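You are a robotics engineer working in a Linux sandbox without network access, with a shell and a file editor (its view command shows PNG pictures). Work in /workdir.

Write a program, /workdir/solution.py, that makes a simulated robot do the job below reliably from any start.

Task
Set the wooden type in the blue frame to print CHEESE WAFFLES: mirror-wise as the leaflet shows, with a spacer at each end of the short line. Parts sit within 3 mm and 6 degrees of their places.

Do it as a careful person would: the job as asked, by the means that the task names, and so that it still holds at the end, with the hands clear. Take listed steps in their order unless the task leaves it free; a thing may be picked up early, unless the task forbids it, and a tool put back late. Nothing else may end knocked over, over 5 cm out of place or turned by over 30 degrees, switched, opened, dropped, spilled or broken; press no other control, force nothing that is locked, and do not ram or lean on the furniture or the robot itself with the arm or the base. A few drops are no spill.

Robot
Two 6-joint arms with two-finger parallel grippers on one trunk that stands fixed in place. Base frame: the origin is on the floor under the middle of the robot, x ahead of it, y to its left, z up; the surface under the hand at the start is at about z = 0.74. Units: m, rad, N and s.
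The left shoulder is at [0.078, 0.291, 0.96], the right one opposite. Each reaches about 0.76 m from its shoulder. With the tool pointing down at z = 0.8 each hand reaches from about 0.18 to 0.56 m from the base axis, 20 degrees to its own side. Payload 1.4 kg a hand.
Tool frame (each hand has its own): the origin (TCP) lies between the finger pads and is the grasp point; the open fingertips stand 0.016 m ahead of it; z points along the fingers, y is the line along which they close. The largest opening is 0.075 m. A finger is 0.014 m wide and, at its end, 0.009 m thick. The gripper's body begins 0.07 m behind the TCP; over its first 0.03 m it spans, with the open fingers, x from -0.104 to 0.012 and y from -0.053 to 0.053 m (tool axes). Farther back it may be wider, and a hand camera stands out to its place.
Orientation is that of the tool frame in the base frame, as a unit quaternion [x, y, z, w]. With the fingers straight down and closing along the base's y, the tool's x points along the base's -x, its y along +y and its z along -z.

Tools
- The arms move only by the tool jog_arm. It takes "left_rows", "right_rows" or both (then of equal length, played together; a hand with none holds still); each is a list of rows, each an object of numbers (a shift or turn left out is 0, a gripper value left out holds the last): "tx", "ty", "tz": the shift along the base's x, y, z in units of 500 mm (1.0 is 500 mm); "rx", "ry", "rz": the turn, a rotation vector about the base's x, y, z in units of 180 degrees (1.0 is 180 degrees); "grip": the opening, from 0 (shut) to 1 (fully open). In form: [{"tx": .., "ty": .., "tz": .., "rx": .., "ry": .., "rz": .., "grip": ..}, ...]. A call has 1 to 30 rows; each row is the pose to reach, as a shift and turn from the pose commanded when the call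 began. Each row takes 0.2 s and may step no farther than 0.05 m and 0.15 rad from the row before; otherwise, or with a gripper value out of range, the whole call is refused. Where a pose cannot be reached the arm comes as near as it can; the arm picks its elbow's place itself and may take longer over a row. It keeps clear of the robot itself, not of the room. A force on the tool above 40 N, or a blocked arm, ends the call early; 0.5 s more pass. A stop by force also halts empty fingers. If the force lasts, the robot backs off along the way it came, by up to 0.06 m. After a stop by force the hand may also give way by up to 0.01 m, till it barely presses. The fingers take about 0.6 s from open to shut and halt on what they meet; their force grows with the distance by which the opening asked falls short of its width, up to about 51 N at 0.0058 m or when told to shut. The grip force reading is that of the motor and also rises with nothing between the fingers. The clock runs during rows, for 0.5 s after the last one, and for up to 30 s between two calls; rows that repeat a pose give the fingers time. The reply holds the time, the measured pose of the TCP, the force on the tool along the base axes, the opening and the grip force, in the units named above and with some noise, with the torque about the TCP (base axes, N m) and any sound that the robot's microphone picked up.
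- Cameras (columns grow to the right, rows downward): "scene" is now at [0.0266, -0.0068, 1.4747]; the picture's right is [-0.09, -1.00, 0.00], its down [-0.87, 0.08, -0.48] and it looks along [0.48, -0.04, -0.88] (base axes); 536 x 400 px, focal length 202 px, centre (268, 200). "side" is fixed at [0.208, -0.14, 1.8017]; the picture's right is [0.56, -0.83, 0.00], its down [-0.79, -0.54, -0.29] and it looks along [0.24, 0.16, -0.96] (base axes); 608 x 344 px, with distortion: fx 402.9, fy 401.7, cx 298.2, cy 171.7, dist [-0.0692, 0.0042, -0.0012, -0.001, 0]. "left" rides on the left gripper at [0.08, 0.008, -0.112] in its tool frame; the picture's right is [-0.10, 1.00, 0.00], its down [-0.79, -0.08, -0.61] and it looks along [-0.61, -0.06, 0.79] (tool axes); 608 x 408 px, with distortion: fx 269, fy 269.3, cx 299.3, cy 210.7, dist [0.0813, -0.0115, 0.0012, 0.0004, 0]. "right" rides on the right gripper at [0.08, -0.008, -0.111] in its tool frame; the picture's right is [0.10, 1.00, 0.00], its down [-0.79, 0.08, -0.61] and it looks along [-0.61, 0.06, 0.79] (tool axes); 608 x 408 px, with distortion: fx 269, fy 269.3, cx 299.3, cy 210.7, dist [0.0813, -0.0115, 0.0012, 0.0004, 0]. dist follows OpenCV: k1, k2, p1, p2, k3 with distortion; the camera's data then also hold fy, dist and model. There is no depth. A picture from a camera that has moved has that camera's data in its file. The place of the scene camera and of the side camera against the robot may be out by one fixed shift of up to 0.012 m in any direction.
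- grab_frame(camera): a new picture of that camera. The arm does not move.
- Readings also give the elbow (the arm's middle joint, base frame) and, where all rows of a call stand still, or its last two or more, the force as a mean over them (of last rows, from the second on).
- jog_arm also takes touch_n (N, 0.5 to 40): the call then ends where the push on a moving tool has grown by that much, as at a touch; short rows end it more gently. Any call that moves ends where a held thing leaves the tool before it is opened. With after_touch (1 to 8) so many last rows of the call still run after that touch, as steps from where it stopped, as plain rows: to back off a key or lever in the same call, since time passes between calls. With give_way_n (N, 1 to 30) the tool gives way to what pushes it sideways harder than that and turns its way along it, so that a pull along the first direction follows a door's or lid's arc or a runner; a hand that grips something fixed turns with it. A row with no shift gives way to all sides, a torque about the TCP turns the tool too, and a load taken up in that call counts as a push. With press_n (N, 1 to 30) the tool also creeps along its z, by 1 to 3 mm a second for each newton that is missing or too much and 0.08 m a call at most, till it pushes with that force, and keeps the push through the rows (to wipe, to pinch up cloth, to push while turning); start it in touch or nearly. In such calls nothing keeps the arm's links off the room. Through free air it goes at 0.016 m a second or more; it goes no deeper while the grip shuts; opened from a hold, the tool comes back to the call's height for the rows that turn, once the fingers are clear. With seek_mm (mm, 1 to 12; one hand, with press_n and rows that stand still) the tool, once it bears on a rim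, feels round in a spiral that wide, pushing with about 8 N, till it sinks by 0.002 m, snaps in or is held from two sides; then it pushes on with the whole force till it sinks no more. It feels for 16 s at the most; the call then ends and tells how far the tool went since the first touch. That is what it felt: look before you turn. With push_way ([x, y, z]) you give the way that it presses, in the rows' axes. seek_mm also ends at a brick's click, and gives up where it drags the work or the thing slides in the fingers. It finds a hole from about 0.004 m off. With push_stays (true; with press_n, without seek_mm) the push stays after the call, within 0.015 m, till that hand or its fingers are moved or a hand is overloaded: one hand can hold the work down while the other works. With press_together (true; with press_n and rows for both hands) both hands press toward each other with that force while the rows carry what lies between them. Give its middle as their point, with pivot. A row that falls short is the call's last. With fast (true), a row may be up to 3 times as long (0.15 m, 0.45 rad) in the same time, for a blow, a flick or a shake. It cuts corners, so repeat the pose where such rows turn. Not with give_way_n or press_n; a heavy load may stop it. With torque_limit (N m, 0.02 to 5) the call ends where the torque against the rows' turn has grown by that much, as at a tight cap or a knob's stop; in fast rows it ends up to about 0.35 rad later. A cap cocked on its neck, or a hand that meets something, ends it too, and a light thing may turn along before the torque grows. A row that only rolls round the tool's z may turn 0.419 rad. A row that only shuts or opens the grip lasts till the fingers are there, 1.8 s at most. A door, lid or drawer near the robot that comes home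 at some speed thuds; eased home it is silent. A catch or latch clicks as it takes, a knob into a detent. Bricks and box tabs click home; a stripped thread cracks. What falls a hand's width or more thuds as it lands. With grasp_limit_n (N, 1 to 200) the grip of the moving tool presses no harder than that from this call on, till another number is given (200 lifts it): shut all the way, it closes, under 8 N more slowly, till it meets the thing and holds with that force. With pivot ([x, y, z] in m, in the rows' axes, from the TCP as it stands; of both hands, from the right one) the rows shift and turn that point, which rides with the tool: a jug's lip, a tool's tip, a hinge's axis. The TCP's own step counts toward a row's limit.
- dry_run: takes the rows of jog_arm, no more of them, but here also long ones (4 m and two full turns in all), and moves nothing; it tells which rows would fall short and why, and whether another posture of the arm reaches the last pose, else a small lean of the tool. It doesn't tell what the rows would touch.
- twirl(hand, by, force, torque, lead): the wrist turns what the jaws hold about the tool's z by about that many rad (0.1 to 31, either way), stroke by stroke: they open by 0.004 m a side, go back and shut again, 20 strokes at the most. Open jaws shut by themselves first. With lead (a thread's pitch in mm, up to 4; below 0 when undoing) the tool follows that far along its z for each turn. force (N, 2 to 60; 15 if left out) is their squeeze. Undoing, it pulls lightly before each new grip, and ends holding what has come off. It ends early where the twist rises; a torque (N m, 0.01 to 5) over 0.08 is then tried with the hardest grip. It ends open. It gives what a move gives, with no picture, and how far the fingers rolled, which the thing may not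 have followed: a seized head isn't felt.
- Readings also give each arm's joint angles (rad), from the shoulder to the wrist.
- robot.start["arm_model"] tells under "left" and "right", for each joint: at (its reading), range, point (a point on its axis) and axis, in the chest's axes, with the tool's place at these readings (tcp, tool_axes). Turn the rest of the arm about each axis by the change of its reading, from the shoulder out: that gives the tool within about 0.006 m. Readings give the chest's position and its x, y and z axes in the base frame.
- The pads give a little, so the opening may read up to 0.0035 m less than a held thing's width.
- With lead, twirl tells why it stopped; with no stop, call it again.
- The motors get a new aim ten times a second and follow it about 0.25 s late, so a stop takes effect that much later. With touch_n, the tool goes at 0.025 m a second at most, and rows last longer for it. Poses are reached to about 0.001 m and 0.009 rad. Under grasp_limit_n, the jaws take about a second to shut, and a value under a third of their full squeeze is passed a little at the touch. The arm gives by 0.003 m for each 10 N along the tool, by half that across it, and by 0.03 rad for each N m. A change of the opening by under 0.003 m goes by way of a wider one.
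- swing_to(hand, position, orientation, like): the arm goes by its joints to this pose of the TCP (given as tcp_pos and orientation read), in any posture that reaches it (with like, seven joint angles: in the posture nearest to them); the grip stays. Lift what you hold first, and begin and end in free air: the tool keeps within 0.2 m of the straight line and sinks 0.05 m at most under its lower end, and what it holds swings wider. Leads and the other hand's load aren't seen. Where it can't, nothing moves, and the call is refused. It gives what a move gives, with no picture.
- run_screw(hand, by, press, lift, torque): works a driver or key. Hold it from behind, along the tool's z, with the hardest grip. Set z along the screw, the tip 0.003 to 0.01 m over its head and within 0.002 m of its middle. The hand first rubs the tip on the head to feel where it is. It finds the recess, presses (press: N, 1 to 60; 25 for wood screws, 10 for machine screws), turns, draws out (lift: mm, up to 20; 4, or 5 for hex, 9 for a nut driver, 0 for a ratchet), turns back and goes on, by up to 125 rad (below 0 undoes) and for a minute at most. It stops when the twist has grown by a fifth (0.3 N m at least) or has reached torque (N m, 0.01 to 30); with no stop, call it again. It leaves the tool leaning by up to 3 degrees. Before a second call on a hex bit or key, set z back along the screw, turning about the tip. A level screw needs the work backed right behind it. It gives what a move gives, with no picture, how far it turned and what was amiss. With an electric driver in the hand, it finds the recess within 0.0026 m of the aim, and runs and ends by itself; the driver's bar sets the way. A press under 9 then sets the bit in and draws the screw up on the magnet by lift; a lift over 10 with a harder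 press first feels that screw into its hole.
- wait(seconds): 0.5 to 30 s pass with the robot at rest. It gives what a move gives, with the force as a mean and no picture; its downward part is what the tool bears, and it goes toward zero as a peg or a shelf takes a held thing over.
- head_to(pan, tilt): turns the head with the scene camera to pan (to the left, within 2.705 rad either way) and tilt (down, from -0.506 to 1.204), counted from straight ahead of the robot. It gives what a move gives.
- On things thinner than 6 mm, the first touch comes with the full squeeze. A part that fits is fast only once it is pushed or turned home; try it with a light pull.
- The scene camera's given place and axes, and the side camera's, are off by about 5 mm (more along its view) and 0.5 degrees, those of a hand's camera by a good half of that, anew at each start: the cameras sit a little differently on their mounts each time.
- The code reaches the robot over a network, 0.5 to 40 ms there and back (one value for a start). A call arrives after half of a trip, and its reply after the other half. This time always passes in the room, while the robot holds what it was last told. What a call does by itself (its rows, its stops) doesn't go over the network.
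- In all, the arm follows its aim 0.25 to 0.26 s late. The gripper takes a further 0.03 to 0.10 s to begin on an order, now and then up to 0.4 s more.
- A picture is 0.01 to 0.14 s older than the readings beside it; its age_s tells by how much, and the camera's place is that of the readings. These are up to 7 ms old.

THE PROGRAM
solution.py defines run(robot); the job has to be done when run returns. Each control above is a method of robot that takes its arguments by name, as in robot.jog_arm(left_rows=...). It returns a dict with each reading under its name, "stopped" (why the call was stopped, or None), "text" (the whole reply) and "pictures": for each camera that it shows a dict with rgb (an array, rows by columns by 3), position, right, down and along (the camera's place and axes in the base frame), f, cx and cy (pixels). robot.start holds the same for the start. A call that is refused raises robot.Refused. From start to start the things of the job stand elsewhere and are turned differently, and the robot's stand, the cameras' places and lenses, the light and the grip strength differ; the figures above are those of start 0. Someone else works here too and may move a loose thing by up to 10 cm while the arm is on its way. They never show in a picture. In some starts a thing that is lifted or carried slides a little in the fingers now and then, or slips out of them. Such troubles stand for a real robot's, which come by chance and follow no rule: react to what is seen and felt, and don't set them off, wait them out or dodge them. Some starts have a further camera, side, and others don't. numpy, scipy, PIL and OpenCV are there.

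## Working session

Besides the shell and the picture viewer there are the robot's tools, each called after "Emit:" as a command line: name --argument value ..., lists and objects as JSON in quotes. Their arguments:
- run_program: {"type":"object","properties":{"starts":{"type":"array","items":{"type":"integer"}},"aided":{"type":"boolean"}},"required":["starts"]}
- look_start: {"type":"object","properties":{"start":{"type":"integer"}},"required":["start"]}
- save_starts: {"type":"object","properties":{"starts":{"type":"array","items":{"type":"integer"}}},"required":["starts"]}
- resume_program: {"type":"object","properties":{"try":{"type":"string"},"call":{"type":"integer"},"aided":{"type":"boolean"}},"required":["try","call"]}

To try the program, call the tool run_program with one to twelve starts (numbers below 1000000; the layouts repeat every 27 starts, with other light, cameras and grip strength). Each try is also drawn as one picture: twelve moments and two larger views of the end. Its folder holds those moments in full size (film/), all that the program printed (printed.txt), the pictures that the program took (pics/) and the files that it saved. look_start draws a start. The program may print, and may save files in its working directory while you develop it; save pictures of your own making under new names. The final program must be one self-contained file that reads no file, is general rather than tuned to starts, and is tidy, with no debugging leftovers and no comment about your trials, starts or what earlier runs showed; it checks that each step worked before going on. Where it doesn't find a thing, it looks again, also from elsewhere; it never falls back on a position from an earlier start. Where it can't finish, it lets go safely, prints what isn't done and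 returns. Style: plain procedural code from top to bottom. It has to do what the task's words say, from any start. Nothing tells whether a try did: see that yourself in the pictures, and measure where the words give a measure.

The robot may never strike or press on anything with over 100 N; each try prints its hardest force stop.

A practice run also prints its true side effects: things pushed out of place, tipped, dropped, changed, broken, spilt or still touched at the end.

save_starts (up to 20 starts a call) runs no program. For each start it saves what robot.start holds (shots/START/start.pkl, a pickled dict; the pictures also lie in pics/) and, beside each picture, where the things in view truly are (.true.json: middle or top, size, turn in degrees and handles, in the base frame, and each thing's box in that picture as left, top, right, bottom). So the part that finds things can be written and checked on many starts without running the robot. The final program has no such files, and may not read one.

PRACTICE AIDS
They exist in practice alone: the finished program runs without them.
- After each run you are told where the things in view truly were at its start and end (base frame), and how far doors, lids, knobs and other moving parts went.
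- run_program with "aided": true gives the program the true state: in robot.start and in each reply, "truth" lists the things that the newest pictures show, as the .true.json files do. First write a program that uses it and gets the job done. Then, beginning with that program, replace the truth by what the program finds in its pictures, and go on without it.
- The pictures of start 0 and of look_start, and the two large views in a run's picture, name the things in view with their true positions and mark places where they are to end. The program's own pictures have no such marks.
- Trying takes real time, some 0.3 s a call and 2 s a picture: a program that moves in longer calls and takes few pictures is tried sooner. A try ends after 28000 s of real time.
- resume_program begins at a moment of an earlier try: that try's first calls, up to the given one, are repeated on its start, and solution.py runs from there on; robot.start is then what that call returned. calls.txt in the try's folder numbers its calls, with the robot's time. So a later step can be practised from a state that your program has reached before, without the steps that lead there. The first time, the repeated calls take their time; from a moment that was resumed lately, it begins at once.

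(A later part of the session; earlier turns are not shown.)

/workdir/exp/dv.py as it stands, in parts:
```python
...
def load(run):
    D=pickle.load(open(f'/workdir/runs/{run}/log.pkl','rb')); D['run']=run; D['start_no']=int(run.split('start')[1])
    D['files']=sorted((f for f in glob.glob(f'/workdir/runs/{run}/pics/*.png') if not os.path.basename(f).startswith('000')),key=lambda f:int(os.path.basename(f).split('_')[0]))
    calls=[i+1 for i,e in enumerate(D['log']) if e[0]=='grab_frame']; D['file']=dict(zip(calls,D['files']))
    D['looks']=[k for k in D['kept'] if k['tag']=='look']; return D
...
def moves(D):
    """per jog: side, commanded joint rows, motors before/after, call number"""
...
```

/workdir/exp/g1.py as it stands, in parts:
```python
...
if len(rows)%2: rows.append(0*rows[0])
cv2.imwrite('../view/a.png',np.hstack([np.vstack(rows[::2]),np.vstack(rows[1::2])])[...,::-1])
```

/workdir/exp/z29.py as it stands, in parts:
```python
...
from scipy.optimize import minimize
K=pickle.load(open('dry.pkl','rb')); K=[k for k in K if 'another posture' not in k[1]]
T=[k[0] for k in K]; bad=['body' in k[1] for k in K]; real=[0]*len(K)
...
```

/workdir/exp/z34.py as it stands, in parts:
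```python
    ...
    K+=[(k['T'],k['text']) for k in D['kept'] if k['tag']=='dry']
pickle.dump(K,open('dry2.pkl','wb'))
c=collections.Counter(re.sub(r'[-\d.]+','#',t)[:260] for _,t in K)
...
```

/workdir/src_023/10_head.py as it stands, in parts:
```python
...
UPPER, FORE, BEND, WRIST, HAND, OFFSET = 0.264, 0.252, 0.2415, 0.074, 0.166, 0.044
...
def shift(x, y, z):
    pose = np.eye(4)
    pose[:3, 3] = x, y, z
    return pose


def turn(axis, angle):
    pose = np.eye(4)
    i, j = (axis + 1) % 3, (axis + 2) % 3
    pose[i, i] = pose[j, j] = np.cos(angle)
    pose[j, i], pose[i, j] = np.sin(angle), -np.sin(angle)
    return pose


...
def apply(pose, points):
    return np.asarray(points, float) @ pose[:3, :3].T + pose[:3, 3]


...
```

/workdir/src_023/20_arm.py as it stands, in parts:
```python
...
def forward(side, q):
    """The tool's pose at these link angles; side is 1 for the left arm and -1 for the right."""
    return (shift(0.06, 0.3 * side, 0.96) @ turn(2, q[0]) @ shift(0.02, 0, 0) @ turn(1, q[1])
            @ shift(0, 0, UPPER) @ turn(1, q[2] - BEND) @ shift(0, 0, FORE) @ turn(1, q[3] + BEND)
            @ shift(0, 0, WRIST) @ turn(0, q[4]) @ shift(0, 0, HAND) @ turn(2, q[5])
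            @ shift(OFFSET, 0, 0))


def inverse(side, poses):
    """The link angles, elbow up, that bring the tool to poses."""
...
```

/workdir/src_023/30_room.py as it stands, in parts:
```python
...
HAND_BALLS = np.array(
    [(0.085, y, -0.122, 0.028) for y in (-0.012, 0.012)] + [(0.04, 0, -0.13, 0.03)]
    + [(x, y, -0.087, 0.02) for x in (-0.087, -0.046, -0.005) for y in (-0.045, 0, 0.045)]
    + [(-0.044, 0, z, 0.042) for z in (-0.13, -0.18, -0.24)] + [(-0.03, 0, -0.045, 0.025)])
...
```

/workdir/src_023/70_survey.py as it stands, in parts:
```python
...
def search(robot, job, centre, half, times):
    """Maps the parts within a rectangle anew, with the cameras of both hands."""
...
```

```bash
cd /workdir; grep -nE "PLAN|SHORT|blocked|BADGRIP|gripped|put|not seen|TROUBLE|NOT IN|DROP" runs/023_start261/notes.txt | cut -c1-200 | head -90
```

```text
6:[70 114s] PLAN _ left True 0.0 [0. 0.] 0.0 [0.3796 0.4166]
11:[79 128s]   gripped 26.6 [-1.2  0.4 -1.4 -2.6  6.5  3. ]
22:[94 158s] PLAN C right True 0.196 [-16.   0.] 0.196 [0.4444 0.0074]
27:[103 174s]   gripped 26.5 [-0.3 -0.4 -1.9  0.1 -0.9  0.7]
38:[118 204s] PLAN H right True 0.4177 [0. 0.] 0.0315 [ 0.2708 -0.3573]
45:[128 218s]   gripped 26.8 [-0.3  0.1 -0.3 -0.5  1.3  1.3]
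56:[143 247s] PLAN E left True 0.098 [-8.  0.] 0.098 [0.3522 0.2254]
60:[151 264s]   gripped 27.0 [-0.5 -0.4  0.6  1.   3.  -3. ]
71:[166 291s] PLAN E left True 0.098 [-8.  0.] 0.098 [0.5135 0.1287]
80:[178 308s]   gripped 26.8 [ 0.7  0.5 -0.8 -0.5 -2.5  0.2]
91:[193 338s] PLAN S right True 0.1129 [-8.  0.] 0.098 [ 0.353  -0.3656]
95:[201 351s]   gripped 26.9 [-4.2  0.6 -1.1  1.1  4.3 -1.9]
106:[216 380s] PLAN E left True 0.7912 [-16.   0.] 0.196 [0.3173 0.17  ]
110:[224 394s]   gripped 26.8 [ 2.8 -0.8  0.5  0.3 -2.3  6.1]
117:[232 415s]   NOT IN
128:[246 440s] PLAN _ left False 4.485 [-32. -16.] 2.2187 [ 0.2182 -0.1302]
138:[259 459s]   blocked [  1.7  -1.4  -4.3  -3.4 -10.   -0.9]
146:[272 474s]   gripped 0.0 [-1.9  4.9 -4.2 17.9  2.2  1.1]
147:[272 474s] BADGRIP
148:[278 480s] PLAN _ right False 5.1817 [-39.  14.] 2.7436 [ 0.2146 -0.1335]
149:[280 488s] SHORT row 11 (row 11: the arm would meet the robot's body; short by 0.01 m and 0.035 rad)
150:[284 492s] PLAN _ left False 5.6482 [-32. -16.] 2.2187 [ 0.2146 -0.1335]
153:[289 502s] PLAN _ right False 5.4495 [-45.  13.] 2.0666 [ 0.2079 -0.1202]
154:[291 511s] SHORT row 10 (row 10: the arm would meet the robot's body; short by 0.012 m and 0.052 rad)
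155:[295 514s] PLAN _ right False 6.2995 [-45.  13.] 2.0666 [ 0.2079 -0.1202]
156:[296 517s] SHORT row 1 (row 1: the arm would meet the robot's body; short by 0.009 m and 0.035 rad)
157:[300 521s] PLAN _ right False 7.1495 [-45.  13.] 2.0666 [ 0.2079 -0.1202]
158:[301 524s] SHORT row 1 (row 1: the arm would meet the robot's body; short by 0.012 m and 0.035 rad)
159:[305 528s] PLAN _ right False 7.9995 [-45.  13.] 2.0666 [ 0.2079 -0.1202]
160:[306 531s] SHORT row 1 (row 1: the arm would meet the robot's body; short by 0.009 m and 0.017 rad)
161:[310 536s] TROUBLE
170:[313 542s] PLAN _ left False 8.2795 [-39. -14.] 2.1002 [ 0.2079 -0.1202]
171:[314 547s] STOPPED jog_arm stopped in row 9 (left hand): the arm was blocked (arm near the robot's body); the commanded pose is now the measured one
172:[318 551s] PLAN _ left False 8.8677 [  0. -18.] 3.6211 [ 0.2079 -0.1202]
182:[330 568s]   blocked [-0.2  1.8 -5.9  7.5  4.7  2.1]
190:[343 584s]   gripped 10.0 [-1.3  3.3 -4.8 11.4  6.2  1. ]
191:[347 592s]   put [-2.2  1.4 11.3 10.7  9.7 -3.6] [0.4549 0.0291 0.74  ]
192:[350 597s] PLAN _ left True 0.4121 [-8.  0.] 0.4121 [0.4574 0.0274]
199:[362 614s]   gripped 26.7 [-1.4  0.9  0.1 -3.4 -1.7 -0.4]
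210:[377 642s] PLAN W left True 0.196 [-16.   0.] 0.196 [0.5418 0.2053]
214:[384 653s]   gripped 26.7 [-1.4 -0.5  0.4 -1.9  7.6 -1. ]
225:[399 682s] PLAN A right True 0.4404 [0. 0.] 0.0315 [0.253  0.0965]
229:[407 696s]   gripped 26.9 [-0.5  0.5 -0.6 -1.7 -0.2 -1.7]
240:[422 723s] PLAN F left False 0.8418 [0. 0.] 0.0 [0.3898 0.2744]
244:[430 742s]   gripped 26.7 [ 1.1 -0.6 -0.4  1.3  0.8 -0.4]
245:[434 749s]   put [ 0.3  0.8 -0.2  0.4  3.2  0.7] [0.3796 0.2722 0.745 ]
246:[437 753s] PLAN F left True 0.0315 [0. 0.] 0.0315 [0.3794 0.2714]
250:[444 767s]   gripped 26.4 [-1.2  0.3 -0.3  0.9  8.8 -2.1]
261:[459 797s] PLAN F right False 1.6428 [0. 9.] 0.66 [ 0.242  -0.0099]
265:[467 815s]   gripped 20.7 [ 0.4 -1.9 -1.9 -0.4  1.8 -5.6]
266:[471 822s]   put [ 4.2 -0.2  1.3  2.7 -2.1 11.7] [ 0.3042 -0.1478  0.745 ]
267:[474 826s] PLAN F right True 0.0315 [0. 0.] 0.0315 [ 0.2999 -0.1477]
272:[482 838s]   gripped 27.0 [ 1.1 -0.9  0.4  2.9 -3.7  5.4]
283:[497 868s] PLAN L right False 1.1049 [0. 0.] 0.1 [ 0.4934 -0.1571]
287:[504 880s]   gripped 20.8 [ 3.9  1.6  2.5  4.2 -9.2  1.5]
288:[508 887s]   put [ 0.9 -0.2  3.3  1.1 -7.3 -2.6] [ 0.4098 -0.2077  0.745 ]
289:[511 892s] PLAN L right True 0.0315 [0. 0.] 0.0315 [ 0.4087 -0.2075]
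293:[518 904s]   gripped 26.5 [-0.6  0.5 -1.   1.9 -1.4 -1.3]
304:[533 932s] PLAN E left False 0.8399 [0. 0.] 0.0 [0.4515 0.1149]
308:[541 948s]   gripped 26.7 [-0.6 -0.2 -0.9  1.   4.1  0.5]
309:[545 957s]   put [ 2.4 -1.   2.7 -5.2 -7.1 10.3] [0.4556 0.1223 0.74  ]
310:[548 961s] PLAN E left True 0.0315 [0. 0.] 0.0315 [0.453  0.1234]
314:[555 975s]   gripped 26.8 [-0.3 -0.4  0.6 -3.6  1.3 -0.9]
325:[570 1004s] PLAN S right True 0.1414 [-8.  0.] 0.098 [ 0.4967 -0.0939]
332:[582 1024s]   gripped 26.9 [-0.9  0.8 -0.7  0.   1.5  3.3]
```

```bash
cd /workdir/exp; cat > z35.py <<'E'
from dv import *
import re
K=pickle.load(open('dry.pkl','rb'))+pickle.load(open('dry2.pkl','rb')); K=[k for k in K if 'another posture' not in k[1]]
T=np.array([k[0] for k in K]); bad=np.array(['body' in k[1] for k in K])
short=np.array([float(re.search(r'short by ([\d.]+) m',k[1]).group(1)) if b else 0 for k,b in zip(K,bad)])
q=inverse(-1,T)
print(len(T),bad.sum())
def chain(q):
    P=shift(0.06,-0.3,0.96)@turn(2,q[0])@shift(.02,0,0)@turn(1,q[1]); a=P[:3,3]
    P=P@shift(0,0,UPPER)@turn(1,q[2]-BEND); b=P[:3,3]
    P=P@shift(0,0,FORE)@turn(1,q[3]+BEND); c=P[:3,3]
    P=P@shift(0,0,WRIST); d=P[:3,3]
    return a,b,c,d
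C=np.array([chain(x) for x in q])
pickle.dump((T,bad,short,q,C),open('dry3.pkl','wb'))
import matplotlib; matplotlib.use('Agg'); import matplotlib.pyplot as plt
f,A=plt.subplots(3,4,figsize=(18,12))
pts={'wrist5':C[:,3],'j4':C[:,2],'cam':np.array([apply(t,(.085,0,-.122)) for t in T]),'back':np.array([apply(t,(-.1,0,-.085)) for t in T])}
for i,(n,p) in enumerate(pts.items()):
    for a,(u,v) in zip(A[:,i],((0,2),(0,1),(1,2))):
        a.plot(p[~bad,u],p[~bad,v],'.',ms=2,c='0.6'); a.plot(p[bad,u],p[bad,v],'r.',ms=4); a.set_title(n+' '+'xyz'[u]+'xyz'[v])
plt.tight_layout(); plt.savefig('../view/a.png',dpi=80)
E
python3 z35.py
```

```text
4185 562Traceback (most recent call last):
  File "/workdir/exp/z35.py", line 16, in <module>
    import matplotlib; matplotlib.use('Agg'); import matplotlib.pyplot as plt
    ^^^^^^^^^^^^^^^^^
ModuleNotFoundError: No module named 'matplotlib'
```

```bash
cd /workdir/exp; cat > z36.py <<'E'
from dv import *
from scipy.optimize import minimize
T,bad,short,q,C=pickle.load(open('dry3.pkl','rb'))
B=HAND_BALLS; at=B[:,:3]@np.swapaxes(T[:,:3,:3],-1,-2)+T[:,None,:3,3]
x,y,z=np.moveaxis(at,-1,0)
cur=(np.maximum.reduce([x-np.interp(np.abs(y),(.15,.25),(.18,.155)),np.abs(y)-.42,z-.91])-.012*(B[:,3]>.04)-B[:,3])
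m=cur.min(1)
print([(t,int((bad&(m>t/1e3)).sum()),int((~bad&(m>t/1e3)).sum())) for t in (-20,-12,-6,0,6,12,20)])
S=bad&(m>-.008)
for i in np.flatnonzero(S)[np.argsort(-m[S])][:45]:
    j=cur[i].argmin()
    print(f'm{m[i]*1e3:5.1f} sh{short[i]*1e3:3.0f} ball{j:2d} at',(at[i,j]*1e3).round(),'tcp',(T[i,:3,3]*1e3).round(),'z',T[i,:3,2],'x',T[i,:3,0],'j5',(C[i,3]*1e3).round(),'j4',(C[i,2]*1e3).round())
E
python3 z36.py
```

```text
[(-20, 234, 3524), (-12, 76, 2936), (-6, 25, 2393), (0, 5, 1890), (6, 2, 1461), (12, 0, 1071), (20, 0, 635)]
m  9.0 sh  3 ball 8 at [ 185. -247.  936.] tcp [ 203. -234.  830.] z [-0.44  0.24 -0.87] x [ 0.47 -0.77 -0.44] j5 [ 255. -240.  994.] j4 [ 281. -232. 1063.]
m  7.4 sh  6 ball12 at [ 218. -238.  971.] tcp [ 204. -254.  836.] z [-0.28  0.16 -0.95] x [ 0.49 -0.83 -0.28] j5 [ 228. -244. 1005.] j4 [ 244. -239. 1078.]
m  4.2 sh 36 ball 0 at [ 117. -292.  942.] tcp [ 218. -296.  832.] z [ 0.15  0.13 -0.98] x [-0.92  0.37 -0.09] j5 [ 234. -335.  999.] j4 [ 225. -333. 1072.]
m  3.2 sh  8 ball 5 at [186. 189. 933.] tcp [201. 200. 804.] z [-0.6   0.36 -0.71] x [ 0.44 -0.6  -0.67] j5 [282. 167. 951.] j4 [ 279.  161. 1025.]
m  2.3 sh  3 ball 5 at [ 177. -264.  878.] tcp [ 228. -312.  767.] z [-0.29  0.09 -0.95] x [ 0.42 -0.88 -0.21] j5 [ 257. -288.  935.] j4 [ 278. -287. 1006.]
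m -0.0 sh  4 ball 9 at [ 175. -283.  862.] tcp [ 201. -251.  773.] z [-0.18  0.2  -0.96] x [-0.18  0.96  0.23] j5 [ 240. -326.  922.] j4 [ 256. -328.  995.]
m -0.2 sh 26 ball 0 at [ 120. -299.  938.] tcp [ 207. -233.  836.] z [ 0.07  0.29 -0.95] x [-0.96 -0.23 -0.14] j5 [ 238. -272. 1001.] j4 [ 230. -273. 1074.]
m -0.8 sh  3 ball 8 at [ 189. -104.  929.] tcp [200. -73. 826.] z [-0.47  0.45 -0.76] x [ 0.34 -0.71 -0.62] j5 [ 263. -116.  980.] j4 [ 267. -113. 1054.]
m -0.9 sh  3 ball 5 at [ 174. -251.  869.] tcp [ 227. -313.  767.] z [-0.22  0.02 -0.97] x [ 0.37 -0.92 -0.1 ] j5 [ 248. -275.  933.] j4 [ 264. -273. 1005.]
m -2.7 sh  7 ball15 at [191. 196. 887.] tcp [215. 193. 839.] z [-0.12  0.06 -0.99] x [ 0.97 -0.19 -0.13] j5 [ 192.  191. 1009.] j4 [ 191.  189. 1083.]
m -2.9 sh 35 ball 4 at [188. 157. 927.] tcp [198. 144. 805.] z [-0.61  0.15 -0.78] x [ 0.73 -0.29 -0.63] j5 [268. 133. 962.] j4 [ 273.  144. 1035.]
m -3.4 sh  4 ball 5 at [ 173. -245.  864.] tcp [ 227. -313.  766.] z [-0.21 -0.04 -0.98] x [ 0.37 -0.93 -0.04] j5 [ 246. -266.  930.] j4 [ 261. -263. 1003.]
m -3.6 sh  6 ball 3 at [ 171. -297.  885.] tcp [ 208. -223.  783.] z [-0.29  0.01 -0.96] x [ 0.24  0.97 -0.06] j5 [ 246. -267.  945.] j4 [ 267. -264. 1016.]
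m -3.8 sh  4 ball11 at [ 171. -330.  891.] tcp [ 205. -370.  808.] z [-0.1  -0.28 -0.96] x [-0.22 -0.93  0.29] j5 [ 231. -282.  953.] j4 [ 241. -281. 1027.]
m -3.9 sh 20 ball 0 at [ 113. -268.  934.] tcp [ 218. -252.  829.] z [ 0.17  0.03 -0.98] x [-0.99  0.   -0.17] j5 [ 233. -258. 1000.] j4 [ 221. -261. 1073.]
m -4.0 sh 18 ball15 at [201.  40. 872.] tcp [202.  46. 818.] z [-0.51  0.27 -0.82] x [ 0.81 -0.18 -0.56] j5 [251.  10. 978.] j4 [ 253.   13. 1052.]
m -4.3 sh  3 ball 4 at [175. -45. 926.] tcp [ 223. -109.  832.] z [-0.15 -0.03 -0.99] x [ 0.7  -0.71 -0.09] j5 [ 218.  -73. 1000.] j4 [ 222.  -66. 1074.]
m -4.4 sh  5 ball 5 at [ 171. -253.  869.] tcp [ 227. -313.  767.] z [-0.2   0.03 -0.98] x [ 0.38 -0.92 -0.1 ] j5 [ 243. -277.  934.] j4 [ 257. -275. 1007.]
m -4.9 sh 12 ball11 at [ 170. -308.  887.] tcp [ 193. -300.  792.] z [-0.23  0.17 -0.96] x [-0.1  -0.98 -0.15] j5 [ 236. -285.  958.] j4 [ 252. -284. 1030.]
m -4.9 sh  8 ball11 at [ 170. -348.  908.] tcp [ 200. -336.  815.] z [-0.13  0.33 -0.94] x [-0.32 -0.91 -0.27] j5 [ 235. -350.  983.] j4 [ 251. -355. 1055.]
m -5.0 sh  5 ball11 at [160. -22. 925.] tcp [201. -23. 836.] z [-0.03  0.14 -0.99] x [-0.2  -0.97 -0.13] j5 [ 214.   -4. 1006.] j4 [ 211.  -11. 1079.]
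m -5.6 sh 17 ball 6 at [ 169. -423.  909.] tcp [ 196. -454.  809.] z [-0.22 -0.66 -0.72] x [ 0.05  0.73 -0.68] j5 [ 231. -377.  959.] j4 [ 224. -374. 1032.]
m -5.8 sh 11 ball 9 at [ 169. -415.  901.] tcp [ 199. -405.  808.] z [-0.15  0.01 -0.99] x [-0.11  0.99  0.02] j5 [ 230. -449.  971.] j4 [ 236. -455. 1045.]
m -5.9 sh  3 ball15 at [199. -57. 880.] tcp [206. -81. 832.] z [-0.25 -0.02 -0.97] x [ 0.62 -0.77 -0.15] j5 [ 221.  -45. 1000.] j4 [ 227.  -35. 1073.]
m -5.9 sh  7 ball 5 at [194.  98. 897.] tcp [206. 142. 774.] z [-0.68  0.3  -0.66] x [ 0.61 -0.27 -0.75] j5 [292. 104. 917.] j4 [297. 112. 991.]
m -6.0 sh  3 ball 5 at [194.  50. 894.] tcp [210.  84. 769.] z [-0.65  0.32 -0.69] x [ 0.58 -0.37 -0.72] j5 [292.  47. 915.] j4 [298.  56. 988.]
m -6.1 sh  7 ball 5 at [ 167. -163.  924.] tcp [ 206. -136.  802.] z [-0.45  0.51 -0.74] x [ 0.5  -0.54 -0.68] j5 [ 258. -196.  954.] j4 [ 271. -189. 1026.]
m -6.1 sh  3 ball 4 at [171. -34. 924.] tcp [223. -90. 828.] z [-0.18 -0.03 -0.98] x [ 0.78 -0.61 -0.12] j5 [218. -58. 996.] j4 [ 223.  -51. 1070.]
m -6.3 sh 12 ball 0 at [ 105. -258.  932.] tcp [ 213. -227.  833.] z [ 0.19  0.28 -0.94] x [-0.97  0.17 -0.15] j5 [ 223. -281.  996.] j4 [ 206. -283. 1068.]
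m -6.6 sh 29 ball 9 at [ 168. -422.  915.] tcp [ 193. -371.  835.] z [ 0.01  0.16 -0.99] x [-0.78  0.62  0.1 ] j5 [ 227. -424.  995.] j4 [ 232. -428. 1069.]
m -7.4 sh  6 ball11 at [ 168. -293.  854.] tcp [ 208. -241.  782.] z [-0.02  0.72 -0.69] x [-0.25 -0.68 -0.69] j5 [ 223. -331.  927.] j4 [ 239. -334. 1000.]
m -7.4 sh  6 ball 5 at [189. -13. 923.] tcp [200.  27. 798.] z [-0.65  0.44 -0.62] x [ 0.47 -0.4  -0.78] j5 [288. -28. 935.] j4 [ 294.  -21. 1009.]
m -7.5 sh  8 ball 5 at [ 167. -258.  870.] tcp [ 227. -312.  767.] z [-0.21  0.02 -0.98] x [ 0.45 -0.88 -0.11] j5 [ 243. -276.  934.] j4 [ 258. -274. 1006.]
m -7.6 sh 10 ball15 at [197. -65. 886.] tcp [202. -68. 832.] z [-0.37  0.29 -0.88] x [ 0.72 -0.51 -0.47] j5 [232. -93. 999.] j4 [ 233.  -92. 1073.]
m -7.7 sh  9 ball 0 at [ 175. -272.  856.] tcp [ 289. -343.  791.] z [ 0.34 -0.39 -0.86] x [-0.78  0.4  -0.49] j5 [ 267. -296.  954.] j4 [ 240. -296. 1023.]
m -7.8 sh  5 ball15 at [197. -55. 880.] tcp [203. -76. 830.] z [-0.29  0.04 -0.96] x [ 0.62 -0.75 -0.22] j5 [224. -50. 999.] j4 [ 229.  -42. 1072.]
m -7.9 sh 11 ball 8 at [192. 111. 919.] tcp [208. 165. 827.] z [-0.42  0.23 -0.88] x [ 0.87 -0.19 -0.46] j5 [239. 135. 994.] j4 [ 237.  131. 1067.]
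```

```bash
cd /workdir/exp; cat z33.py; python3 z33.py 023_start261 278:308 | cut -c1-220; cat z32.py
```

```text
from dv import *
np.set_printoptions(precision=0,suppress=True,linewidth=220,legacy='1.25')
D=load(sys.argv[1]); M={m['call']:m for m in moves(D)}; job=[k for k in D['kept'] if k['tag']=='map'][0]['job']
for a in sys.argv[2:]:
    c0,c1=map(int,a.split(':'))
    for c in range(c0,c1+1):
        n,k,r=D['log'][c-1]
        if n!='jog_arm': print(c,n); continue
        s='left' if 'left_rows' in k else 'right'; sd=1 if s=='left' else -1; q=motor_angles(r,s,sd); T=forward(sd,q)
        at=apply(T,HAND_BALLS[:,:3]); x,y,z=at.T
        pl=np.maximum.reduce([x - np.interp(np.abs(y), (0.15, 0.25), (0.18, 0.155)), np.abs(y) - 0.42, z - 0.91])-0.012*(HAND_BALLS[:,3]>.04)-HAND_BALLS[:,3]
        m=M.get(c)
        print(c,s[0],len(k[s+'_rows']),'q',np.degrees(q),'aim-q',None if m is None else (m['cmd'][-1]-q)*1e3,T[:3,3]*1e3,'gap',round(r[s+'_finger_gap']*1e3),'F',np.array(r[s+'_force']),'plate',pl.argmin(),round(pl.min()*1e3),at[pl.argmin()]*1e3,(r['stopped'] or '')[:20])
278 l 1 q [-60.  45.  79.  51.  34.  44.] aim-q [ 0. -2.  0. -2.  2.  0.] [ 216. -110.  834.] gap 44 F [ 2. -2.  0.] plate 6 12 [ 207. -105.  942.] 
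279 l 16 q [  6. -58. 115.  84.   2.   2.] aim-q [-91.  -5.   5.  19. -46. -57.] [ 144.  305. 1072.] gap 44 F [ 1. -1.  4.] plate 0 173 [   2.  286. 1111.] 
280 r 13 q [ 29.  20. 121.  65. -31. -38.] aim-q [ 43.  75.  34. -52. -53. -43.] [ 188. -157.  864.] gap 45 F [-0. -2.  2.] plate 15 23 [ 228. -143.  898.] 
281 r 5 q [ 29.  20. 121.  65. -31. -38.] aim-q [ 43.  75.  32. -51. -51. -36.] [ 187. -157.  864.] gap 45 F [ 0. -0.  3.] plate 15 23 [ 228. -143.  897.] 
282 swing_to
283 swing_to
284 r 1 q [ 29.  20. 121.  65. -31. -38.] aim-q [ 5. -0.  7. -1.  0.  2.] [ 190. -156.  865.] gap 45 F [-5. -1.  0.] plate 15 25 [ 230. -143.  898.] 
285 r 12 q [  1. -59. 115.  82.   2.   2.] aim-q [-39. -18. -26.  38. -12. -13.] [ 153. -301. 1074.] gap 45 F [ 1.  0. -3.] plate 1 170 [   9. -287. 1108.] 
286 l 16 q [-61.  45.  80.  45.  34.  44.] aim-q [-12.  31. -27. -17.  15.   6.] [ 220. -123.  821.] gap 48 F [-5.  8.  1.] plate 6 10 [ 210. -112.  928.] 
287 grab_frame
288 l 4 q [-58.  52.  68.  54.  34.  46.] aim-q [  4.  31. -24.  14.  22.  11.] [ 246. -132.  825.] gap 48 F [-7.  9.  1.] plate 3 32 [ 230. -158.  952.] 
289 grab_frame
290 l 16 q [  4. -58. 114.  83.   2.   3.] aim-q [-68.  -5.   9.  20. -53. -66.] [ 147.  303. 1074.] gap 48 F [0. 0. 4.] plate 0 173 [   3.  288. 1111.] 
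291 r 12 q [ 28.  19. 125.  59. -38. -33.] aim-q [ 39.  78.  36. -46. -74. -49.] [ 182. -142.  860.] gap 40 F [-0. -0.  3.] plate 15 19 [ 224. -137.  893.] 
292 r 5 q [ 28.  19. 125.  59. -38. -34.] aim-q [ 39.  78.  36. -46. -68. -42.] [ 182. -142.  860.] gap 40 F [-0. -0.  2.] plate 1 19 [ 191. -255.  957.] 
293 swing_to
294 swing_to
295 r 1 q [ 27.  19. 124.  59. -38. -34.] aim-q [ 7. -4. 12. -2. -0.  0.] [ 186. -141.  861.] gap 40 F [-6. -1. -0.] plate 1 19 [ 194. -254.  957.] 
296 r 4 q [ 28.  19. 124.  59. -38. -34.] aim-q [ 42.  74.  48. -46. -68. -42.] [ 185. -140.  861.] gap 40 F [-3.  0.  3.] plate 1 19 [ 194. -254.  957.] 
297 r 5 q [ 28.  19. 124.  59. -38. -34.] aim-q [ 42.  74.  48. -46. -68. -42.] [ 185. -140.  861.] gap 40 F [-3. -1.  2.] plate 1 19 [ 194. -254.  957.] 
298 swing_to
299 swing_to
300 r 1 q [ 27.  19. 124.  59. -38. -34.] aim-q [ 4.  0.  7. -2.  0. -0.] [ 188. -140.  862.] gap 40 F [-6.  0.  0.] plate 1 20 [ 196. -254.  958.] 
301 r 4 q [ 27.  19. 124.  59. -38. -34.] aim-q [ 44.  71.  57. -46. -68. -42.] [ 188. -139.  861.] gap 40 F [-3. -1.  1.] plate 1 19 [ 196. -253.  957.] 
302 r 5 q [ 27.  19. 124.  59. -38. -34.] aim-q [ 44.  71.  57. -46. -68. -42.] [ 188. -139.  861.] gap 40 F [-3. -1.  1.] plate 1 19 [ 196. -253.  957.] 
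303 swing_to
304 swing_to
305 r 1 q [ 27.  19. 123.  59. -38. -34.] aim-q [ 2. -4. 12. -2.  0.  0.] [ 192. -138.  861.] gap 40 F [-5. -1.  2.] plate 1 19 [ 199. -252.  957.] 
306 r 4 q [ 28.  20. 123.  59. -38. -34.] aim-q [ 42.  60.  69. -48. -68. -33.] [ 191. -138.  860.] gap 40 F [-1.  0.  1.] plate 1 18 [ 199. -252.  956.] 
307 r 5 q [ 28.  20. 123.  59. -38. -34.] aim-q [ 42.  60.  69. -48. -68. -31.] [ 191. -138.  860.] gap 40 F [-1. -1.  2.] plate 1 17 [ 200. -252.  955.] 
308 swing_to
import re,glob,sys,numpy as np
for d in sorted(sum([glob.glob(f'../runs/{r}_*') for r in sys.argv[1:]],[]),key=lambda d:int(d.split('start')[1])%27):
    out=[]
    for l in open(d+'/notes.txt'):
        m=re.match(r'\[(\d+) (\d+)s\] +(.*)',l)
        if not m: continue
        c,t=int(m[1]),m[3]
        if t.startswith('PLAN'):
            w=t.split(); b=[np.array(x.split(),float) for x in re.findall(r'\[([^\]]*)\]',t)]
            out.append([float(w[4]),b[1],f"{c}:{w[1]}{w[2][0]}{'' if w[3]=='True' else '>'} {float(w[4]):.1f} p{b[0][0]:.0f}r{b[0][1]:.0f} ({b[1][0]:.2f},{b[1][1]:.2f})",''])
        elif out and re.match('BADGRIP|NOT IN|DROPPED|SHORT|STOPPED|blocked|not seen',t): out[-1][3]+=' '+t[:3]
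    S=[o[2]+o[3] for o in out if o[1][0]<.26 and abs(o[1][1])<.3]
    if S: print(int(d.split('start')[1])%27,d[8:],' | '.join(S))
```

```bash
cd /workdir/exp; cat > z37.py <<'E'
from dv import *
np.set_printoptions(precision=2,suppress=True,linewidth=220,legacy='1.25')
def pm(T):
    x,y,z=apply(T,HAND_BALLS[:,:3]).T
    pl=np.maximum.reduce([x - np.interp(np.abs(y), (0.15, 0.25), (0.18, 0.155)), np.abs(y) - 0.42, z - 0.91])-0.012*(HAND_BALLS[:,3]>.04)-HAND_BALLS[:,3]
    return pl.argmin(),round(pl.min()*1e3)
for d in sorted(glob.glob('../runs/020_*')+glob.glob('../runs/023_*')+glob.glob('../runs/019_*')):
    if 'SHORT' not in open(d+'/notes.txt').read(): continue
    D=load(os.path.basename(d))
    for m in moves(D):
        r=D['log'][m['call']-1][2]; txt=' '.join(str(v) for a,v in r.items() if 'out of reach' in a)
        if 'body' in txt:
            A=forward(m['side'],m['cmd'][-1]); Q=forward(m['side'],m['q1'])
            print(D['start_no'],m['call'],m['side'],'aim',(A[:3,3]*1e3).round(),A[:3,2],pm(A),'got',(Q[:3,3]*1e3).round(),pm(Q),'gap',round(m['gap']*1e3),txt[:7],len(m['cmd'])-1)
E
python3 z37.py
```

```text
245 286 1 aim [ 238. -134.  754.] [-0.41 -0.07 -0.91] (3, -13) got [ 243. -139.  787.] (3, -12) gap 51 row 1 ( 5
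245 301 1 aim [ 237. -133.  753.] [-0.41 -0.07 -0.91] (3, -14) got [ 244. -140.  787.] (3, -12) gap 51 row 1 ( 5
245 440 1 aim [187. -12. 842.] [-0.52 -0.35 -0.78] (0, 6) got [196.   2. 855.] (0, 7) gap 45 row 11  13
259 331 -1 aim [ 226. -372.  941.] [ 0.31 -0.09 -0.95] (15, 47) got [ 245. -317.  872.] (9, 38) gap 75 row 10  23
259 341 1 aim [183. -86. 840.] [-0.59 -0.14 -0.8 ] (9, 6) got [194. -75. 862.] (15, 18) gap 53 row 13  15
259 346 1 aim [178. -77. 834.] [-0.6  -0.12 -0.79] (9, 1) got [197. -82. 870.] (15, 20) gap 53 row 1 ( 4
259 351 1 aim [178. -77. 834.] [-0.6  -0.12 -0.79] (9, 1) got [198. -83. 871.] (15, 21) gap 53 row 1 ( 4
259 356 1 aim [178. -77. 834.] [-0.6  -0.12 -0.79] (9, 1) got [198. -86. 872.] (15, 21) gap 53 row 2 ( 4
259 361 1 aim [191. -69. 844.] [-0.55 -0.26 -0.79] (9, 7) got [193. -73. 853.] (15, 13) gap 53 row 4 ( 6
259 370 1 aim [183. -86. 840.] [-0.59 -0.14 -0.8 ] (9, 6) got [195. -77. 865.] (15, 18) gap 53 row 14  16
259 376 -1 aim [ 209. -102.  812.] [-0.33 -0.1  -0.94] (9, -2) got [ 217. -104.  822.] (9, 4) gap 28 row 15  16
259 382 1 aim [179. -95. 844.] [-0.6  -0.22 -0.77] (0, 7) got [185. -90. 862.] (15, 16) gap 55 row 14  15
259 387 1 aim [189. -68. 841.] [-0.53 -0.24 -0.81] (15, 5) got [188. -81. 853.] (15, 12) gap 53 row 4 ( 7
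259 538 -1 aim [ 171. -114.  835.] [-0.53  0.54 -0.65] (11, -5) got [ 193. -130.  863.] (1, 7) gap 32 row 3 ( 5
259 594 1 aim [193. -83. 814.] [-0.37  0.12 -0.92] (9, -10) got [213. -75. 847.] (9, 8) gap 34 row 15  17
259 987 1 aim [164. 335. 938.] [ 0.02  0.11 -0.99] (15, 45) got [183. 319. 954.] (15, 62) gap 75 row 10  12
259 1087 -1 aim [202. -65. 814.] [-0.41  0.2  -0.89] (9, -3) got [217. -71. 839.] (9, 6) gap 29 row 13  16
259 1148 1 aim [175. -73. 830.] [-0.51 -0.58 -0.63] (0, -15) got [192. -55. 851.] (0, -10) gap 32 row 3 ( 5
259 1154 -1 aim [201. -87. 818.] [-0.41 -0.17 -0.9 ] (11, 0) got [210. -99. 846.] (11, 7) gap 30 row 12  14
259 1160 1 aim [175. -73. 830.] [-0.51 -0.58 -0.63] (0, -15) got [191. -56. 854.] (0, -11) gap 32 row 12  14
259 1168 -1 aim [206. -90. 819.] [-0.38 -0.19 -0.91] (11, 1) got [205. -98. 836.] (11, 8) gap 29 row 11  14
259 1174 1 aim [175. -73. 830.] [-0.51 -0.58 -0.63] (0, -15) got [193. -58. 853.] (0, -11) gap 32 row 12  14
259 1191 1 aim [100.  35. 944.] [ 0.4  -0.1  -0.91] (15, 49) got [114.  49. 957.] (15, 64) gap 75 row 11  13
259 1199 -1 aim [196. -81. 816.] [-0.45  0.1  -0.89] (9, 1) got [212. -94. 852.] (9, 12) gap 34 row 10  13
259 1205 1 aim [194. -81. 816.] [-0.37  0.12 -0.92] (9, -9) got [214. -78. 855.] (9, 17) gap 34 row 14  17
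261 280 -1 aim [ 171. -149.  845.] [-0.63  0.27 -0.73] (15, 8) got [ 188. -157.  864.] (15, 23) gap 45 row 11  13
261 291 -1 aim [ 163. -134.  845.] [-0.62  0.42 -0.66] (1, 1) got [ 182. -142.  860.] (15, 19) gap 40 row 10  12
261 296 -1 aim [ 163. -134.  845.] [-0.62  0.42 -0.66] (1, 1) got [ 185. -140.  861.] (1, 19) gap 40 row 1 ( 4
261 301 -1 aim [ 163. -134.  845.] [-0.62  0.42 -0.66] (1, 1) got [ 188. -139.  861.] (1, 19) gap 40 row 1 ( 4
261 306 -1 aim [ 163. -134.  845.] [-0.62  0.42 -0.66] (1, 1) got [ 191. -138.  860.] (1, 18) gap 40 row 1 ( 4
272 449 1 aim [189. -19. 842.] [-0.53 -0.35 -0.77] (9, 7) got [195.  -2. 852.] (0, 7) gap 45 row 11  13
272 556 -1 aim [ 224. -203.  782.] [-0.46  0.12 -0.88] (5, -9) got [ 224. -199.  795.] (5, -8) gap 55 row 5 ( 6
```

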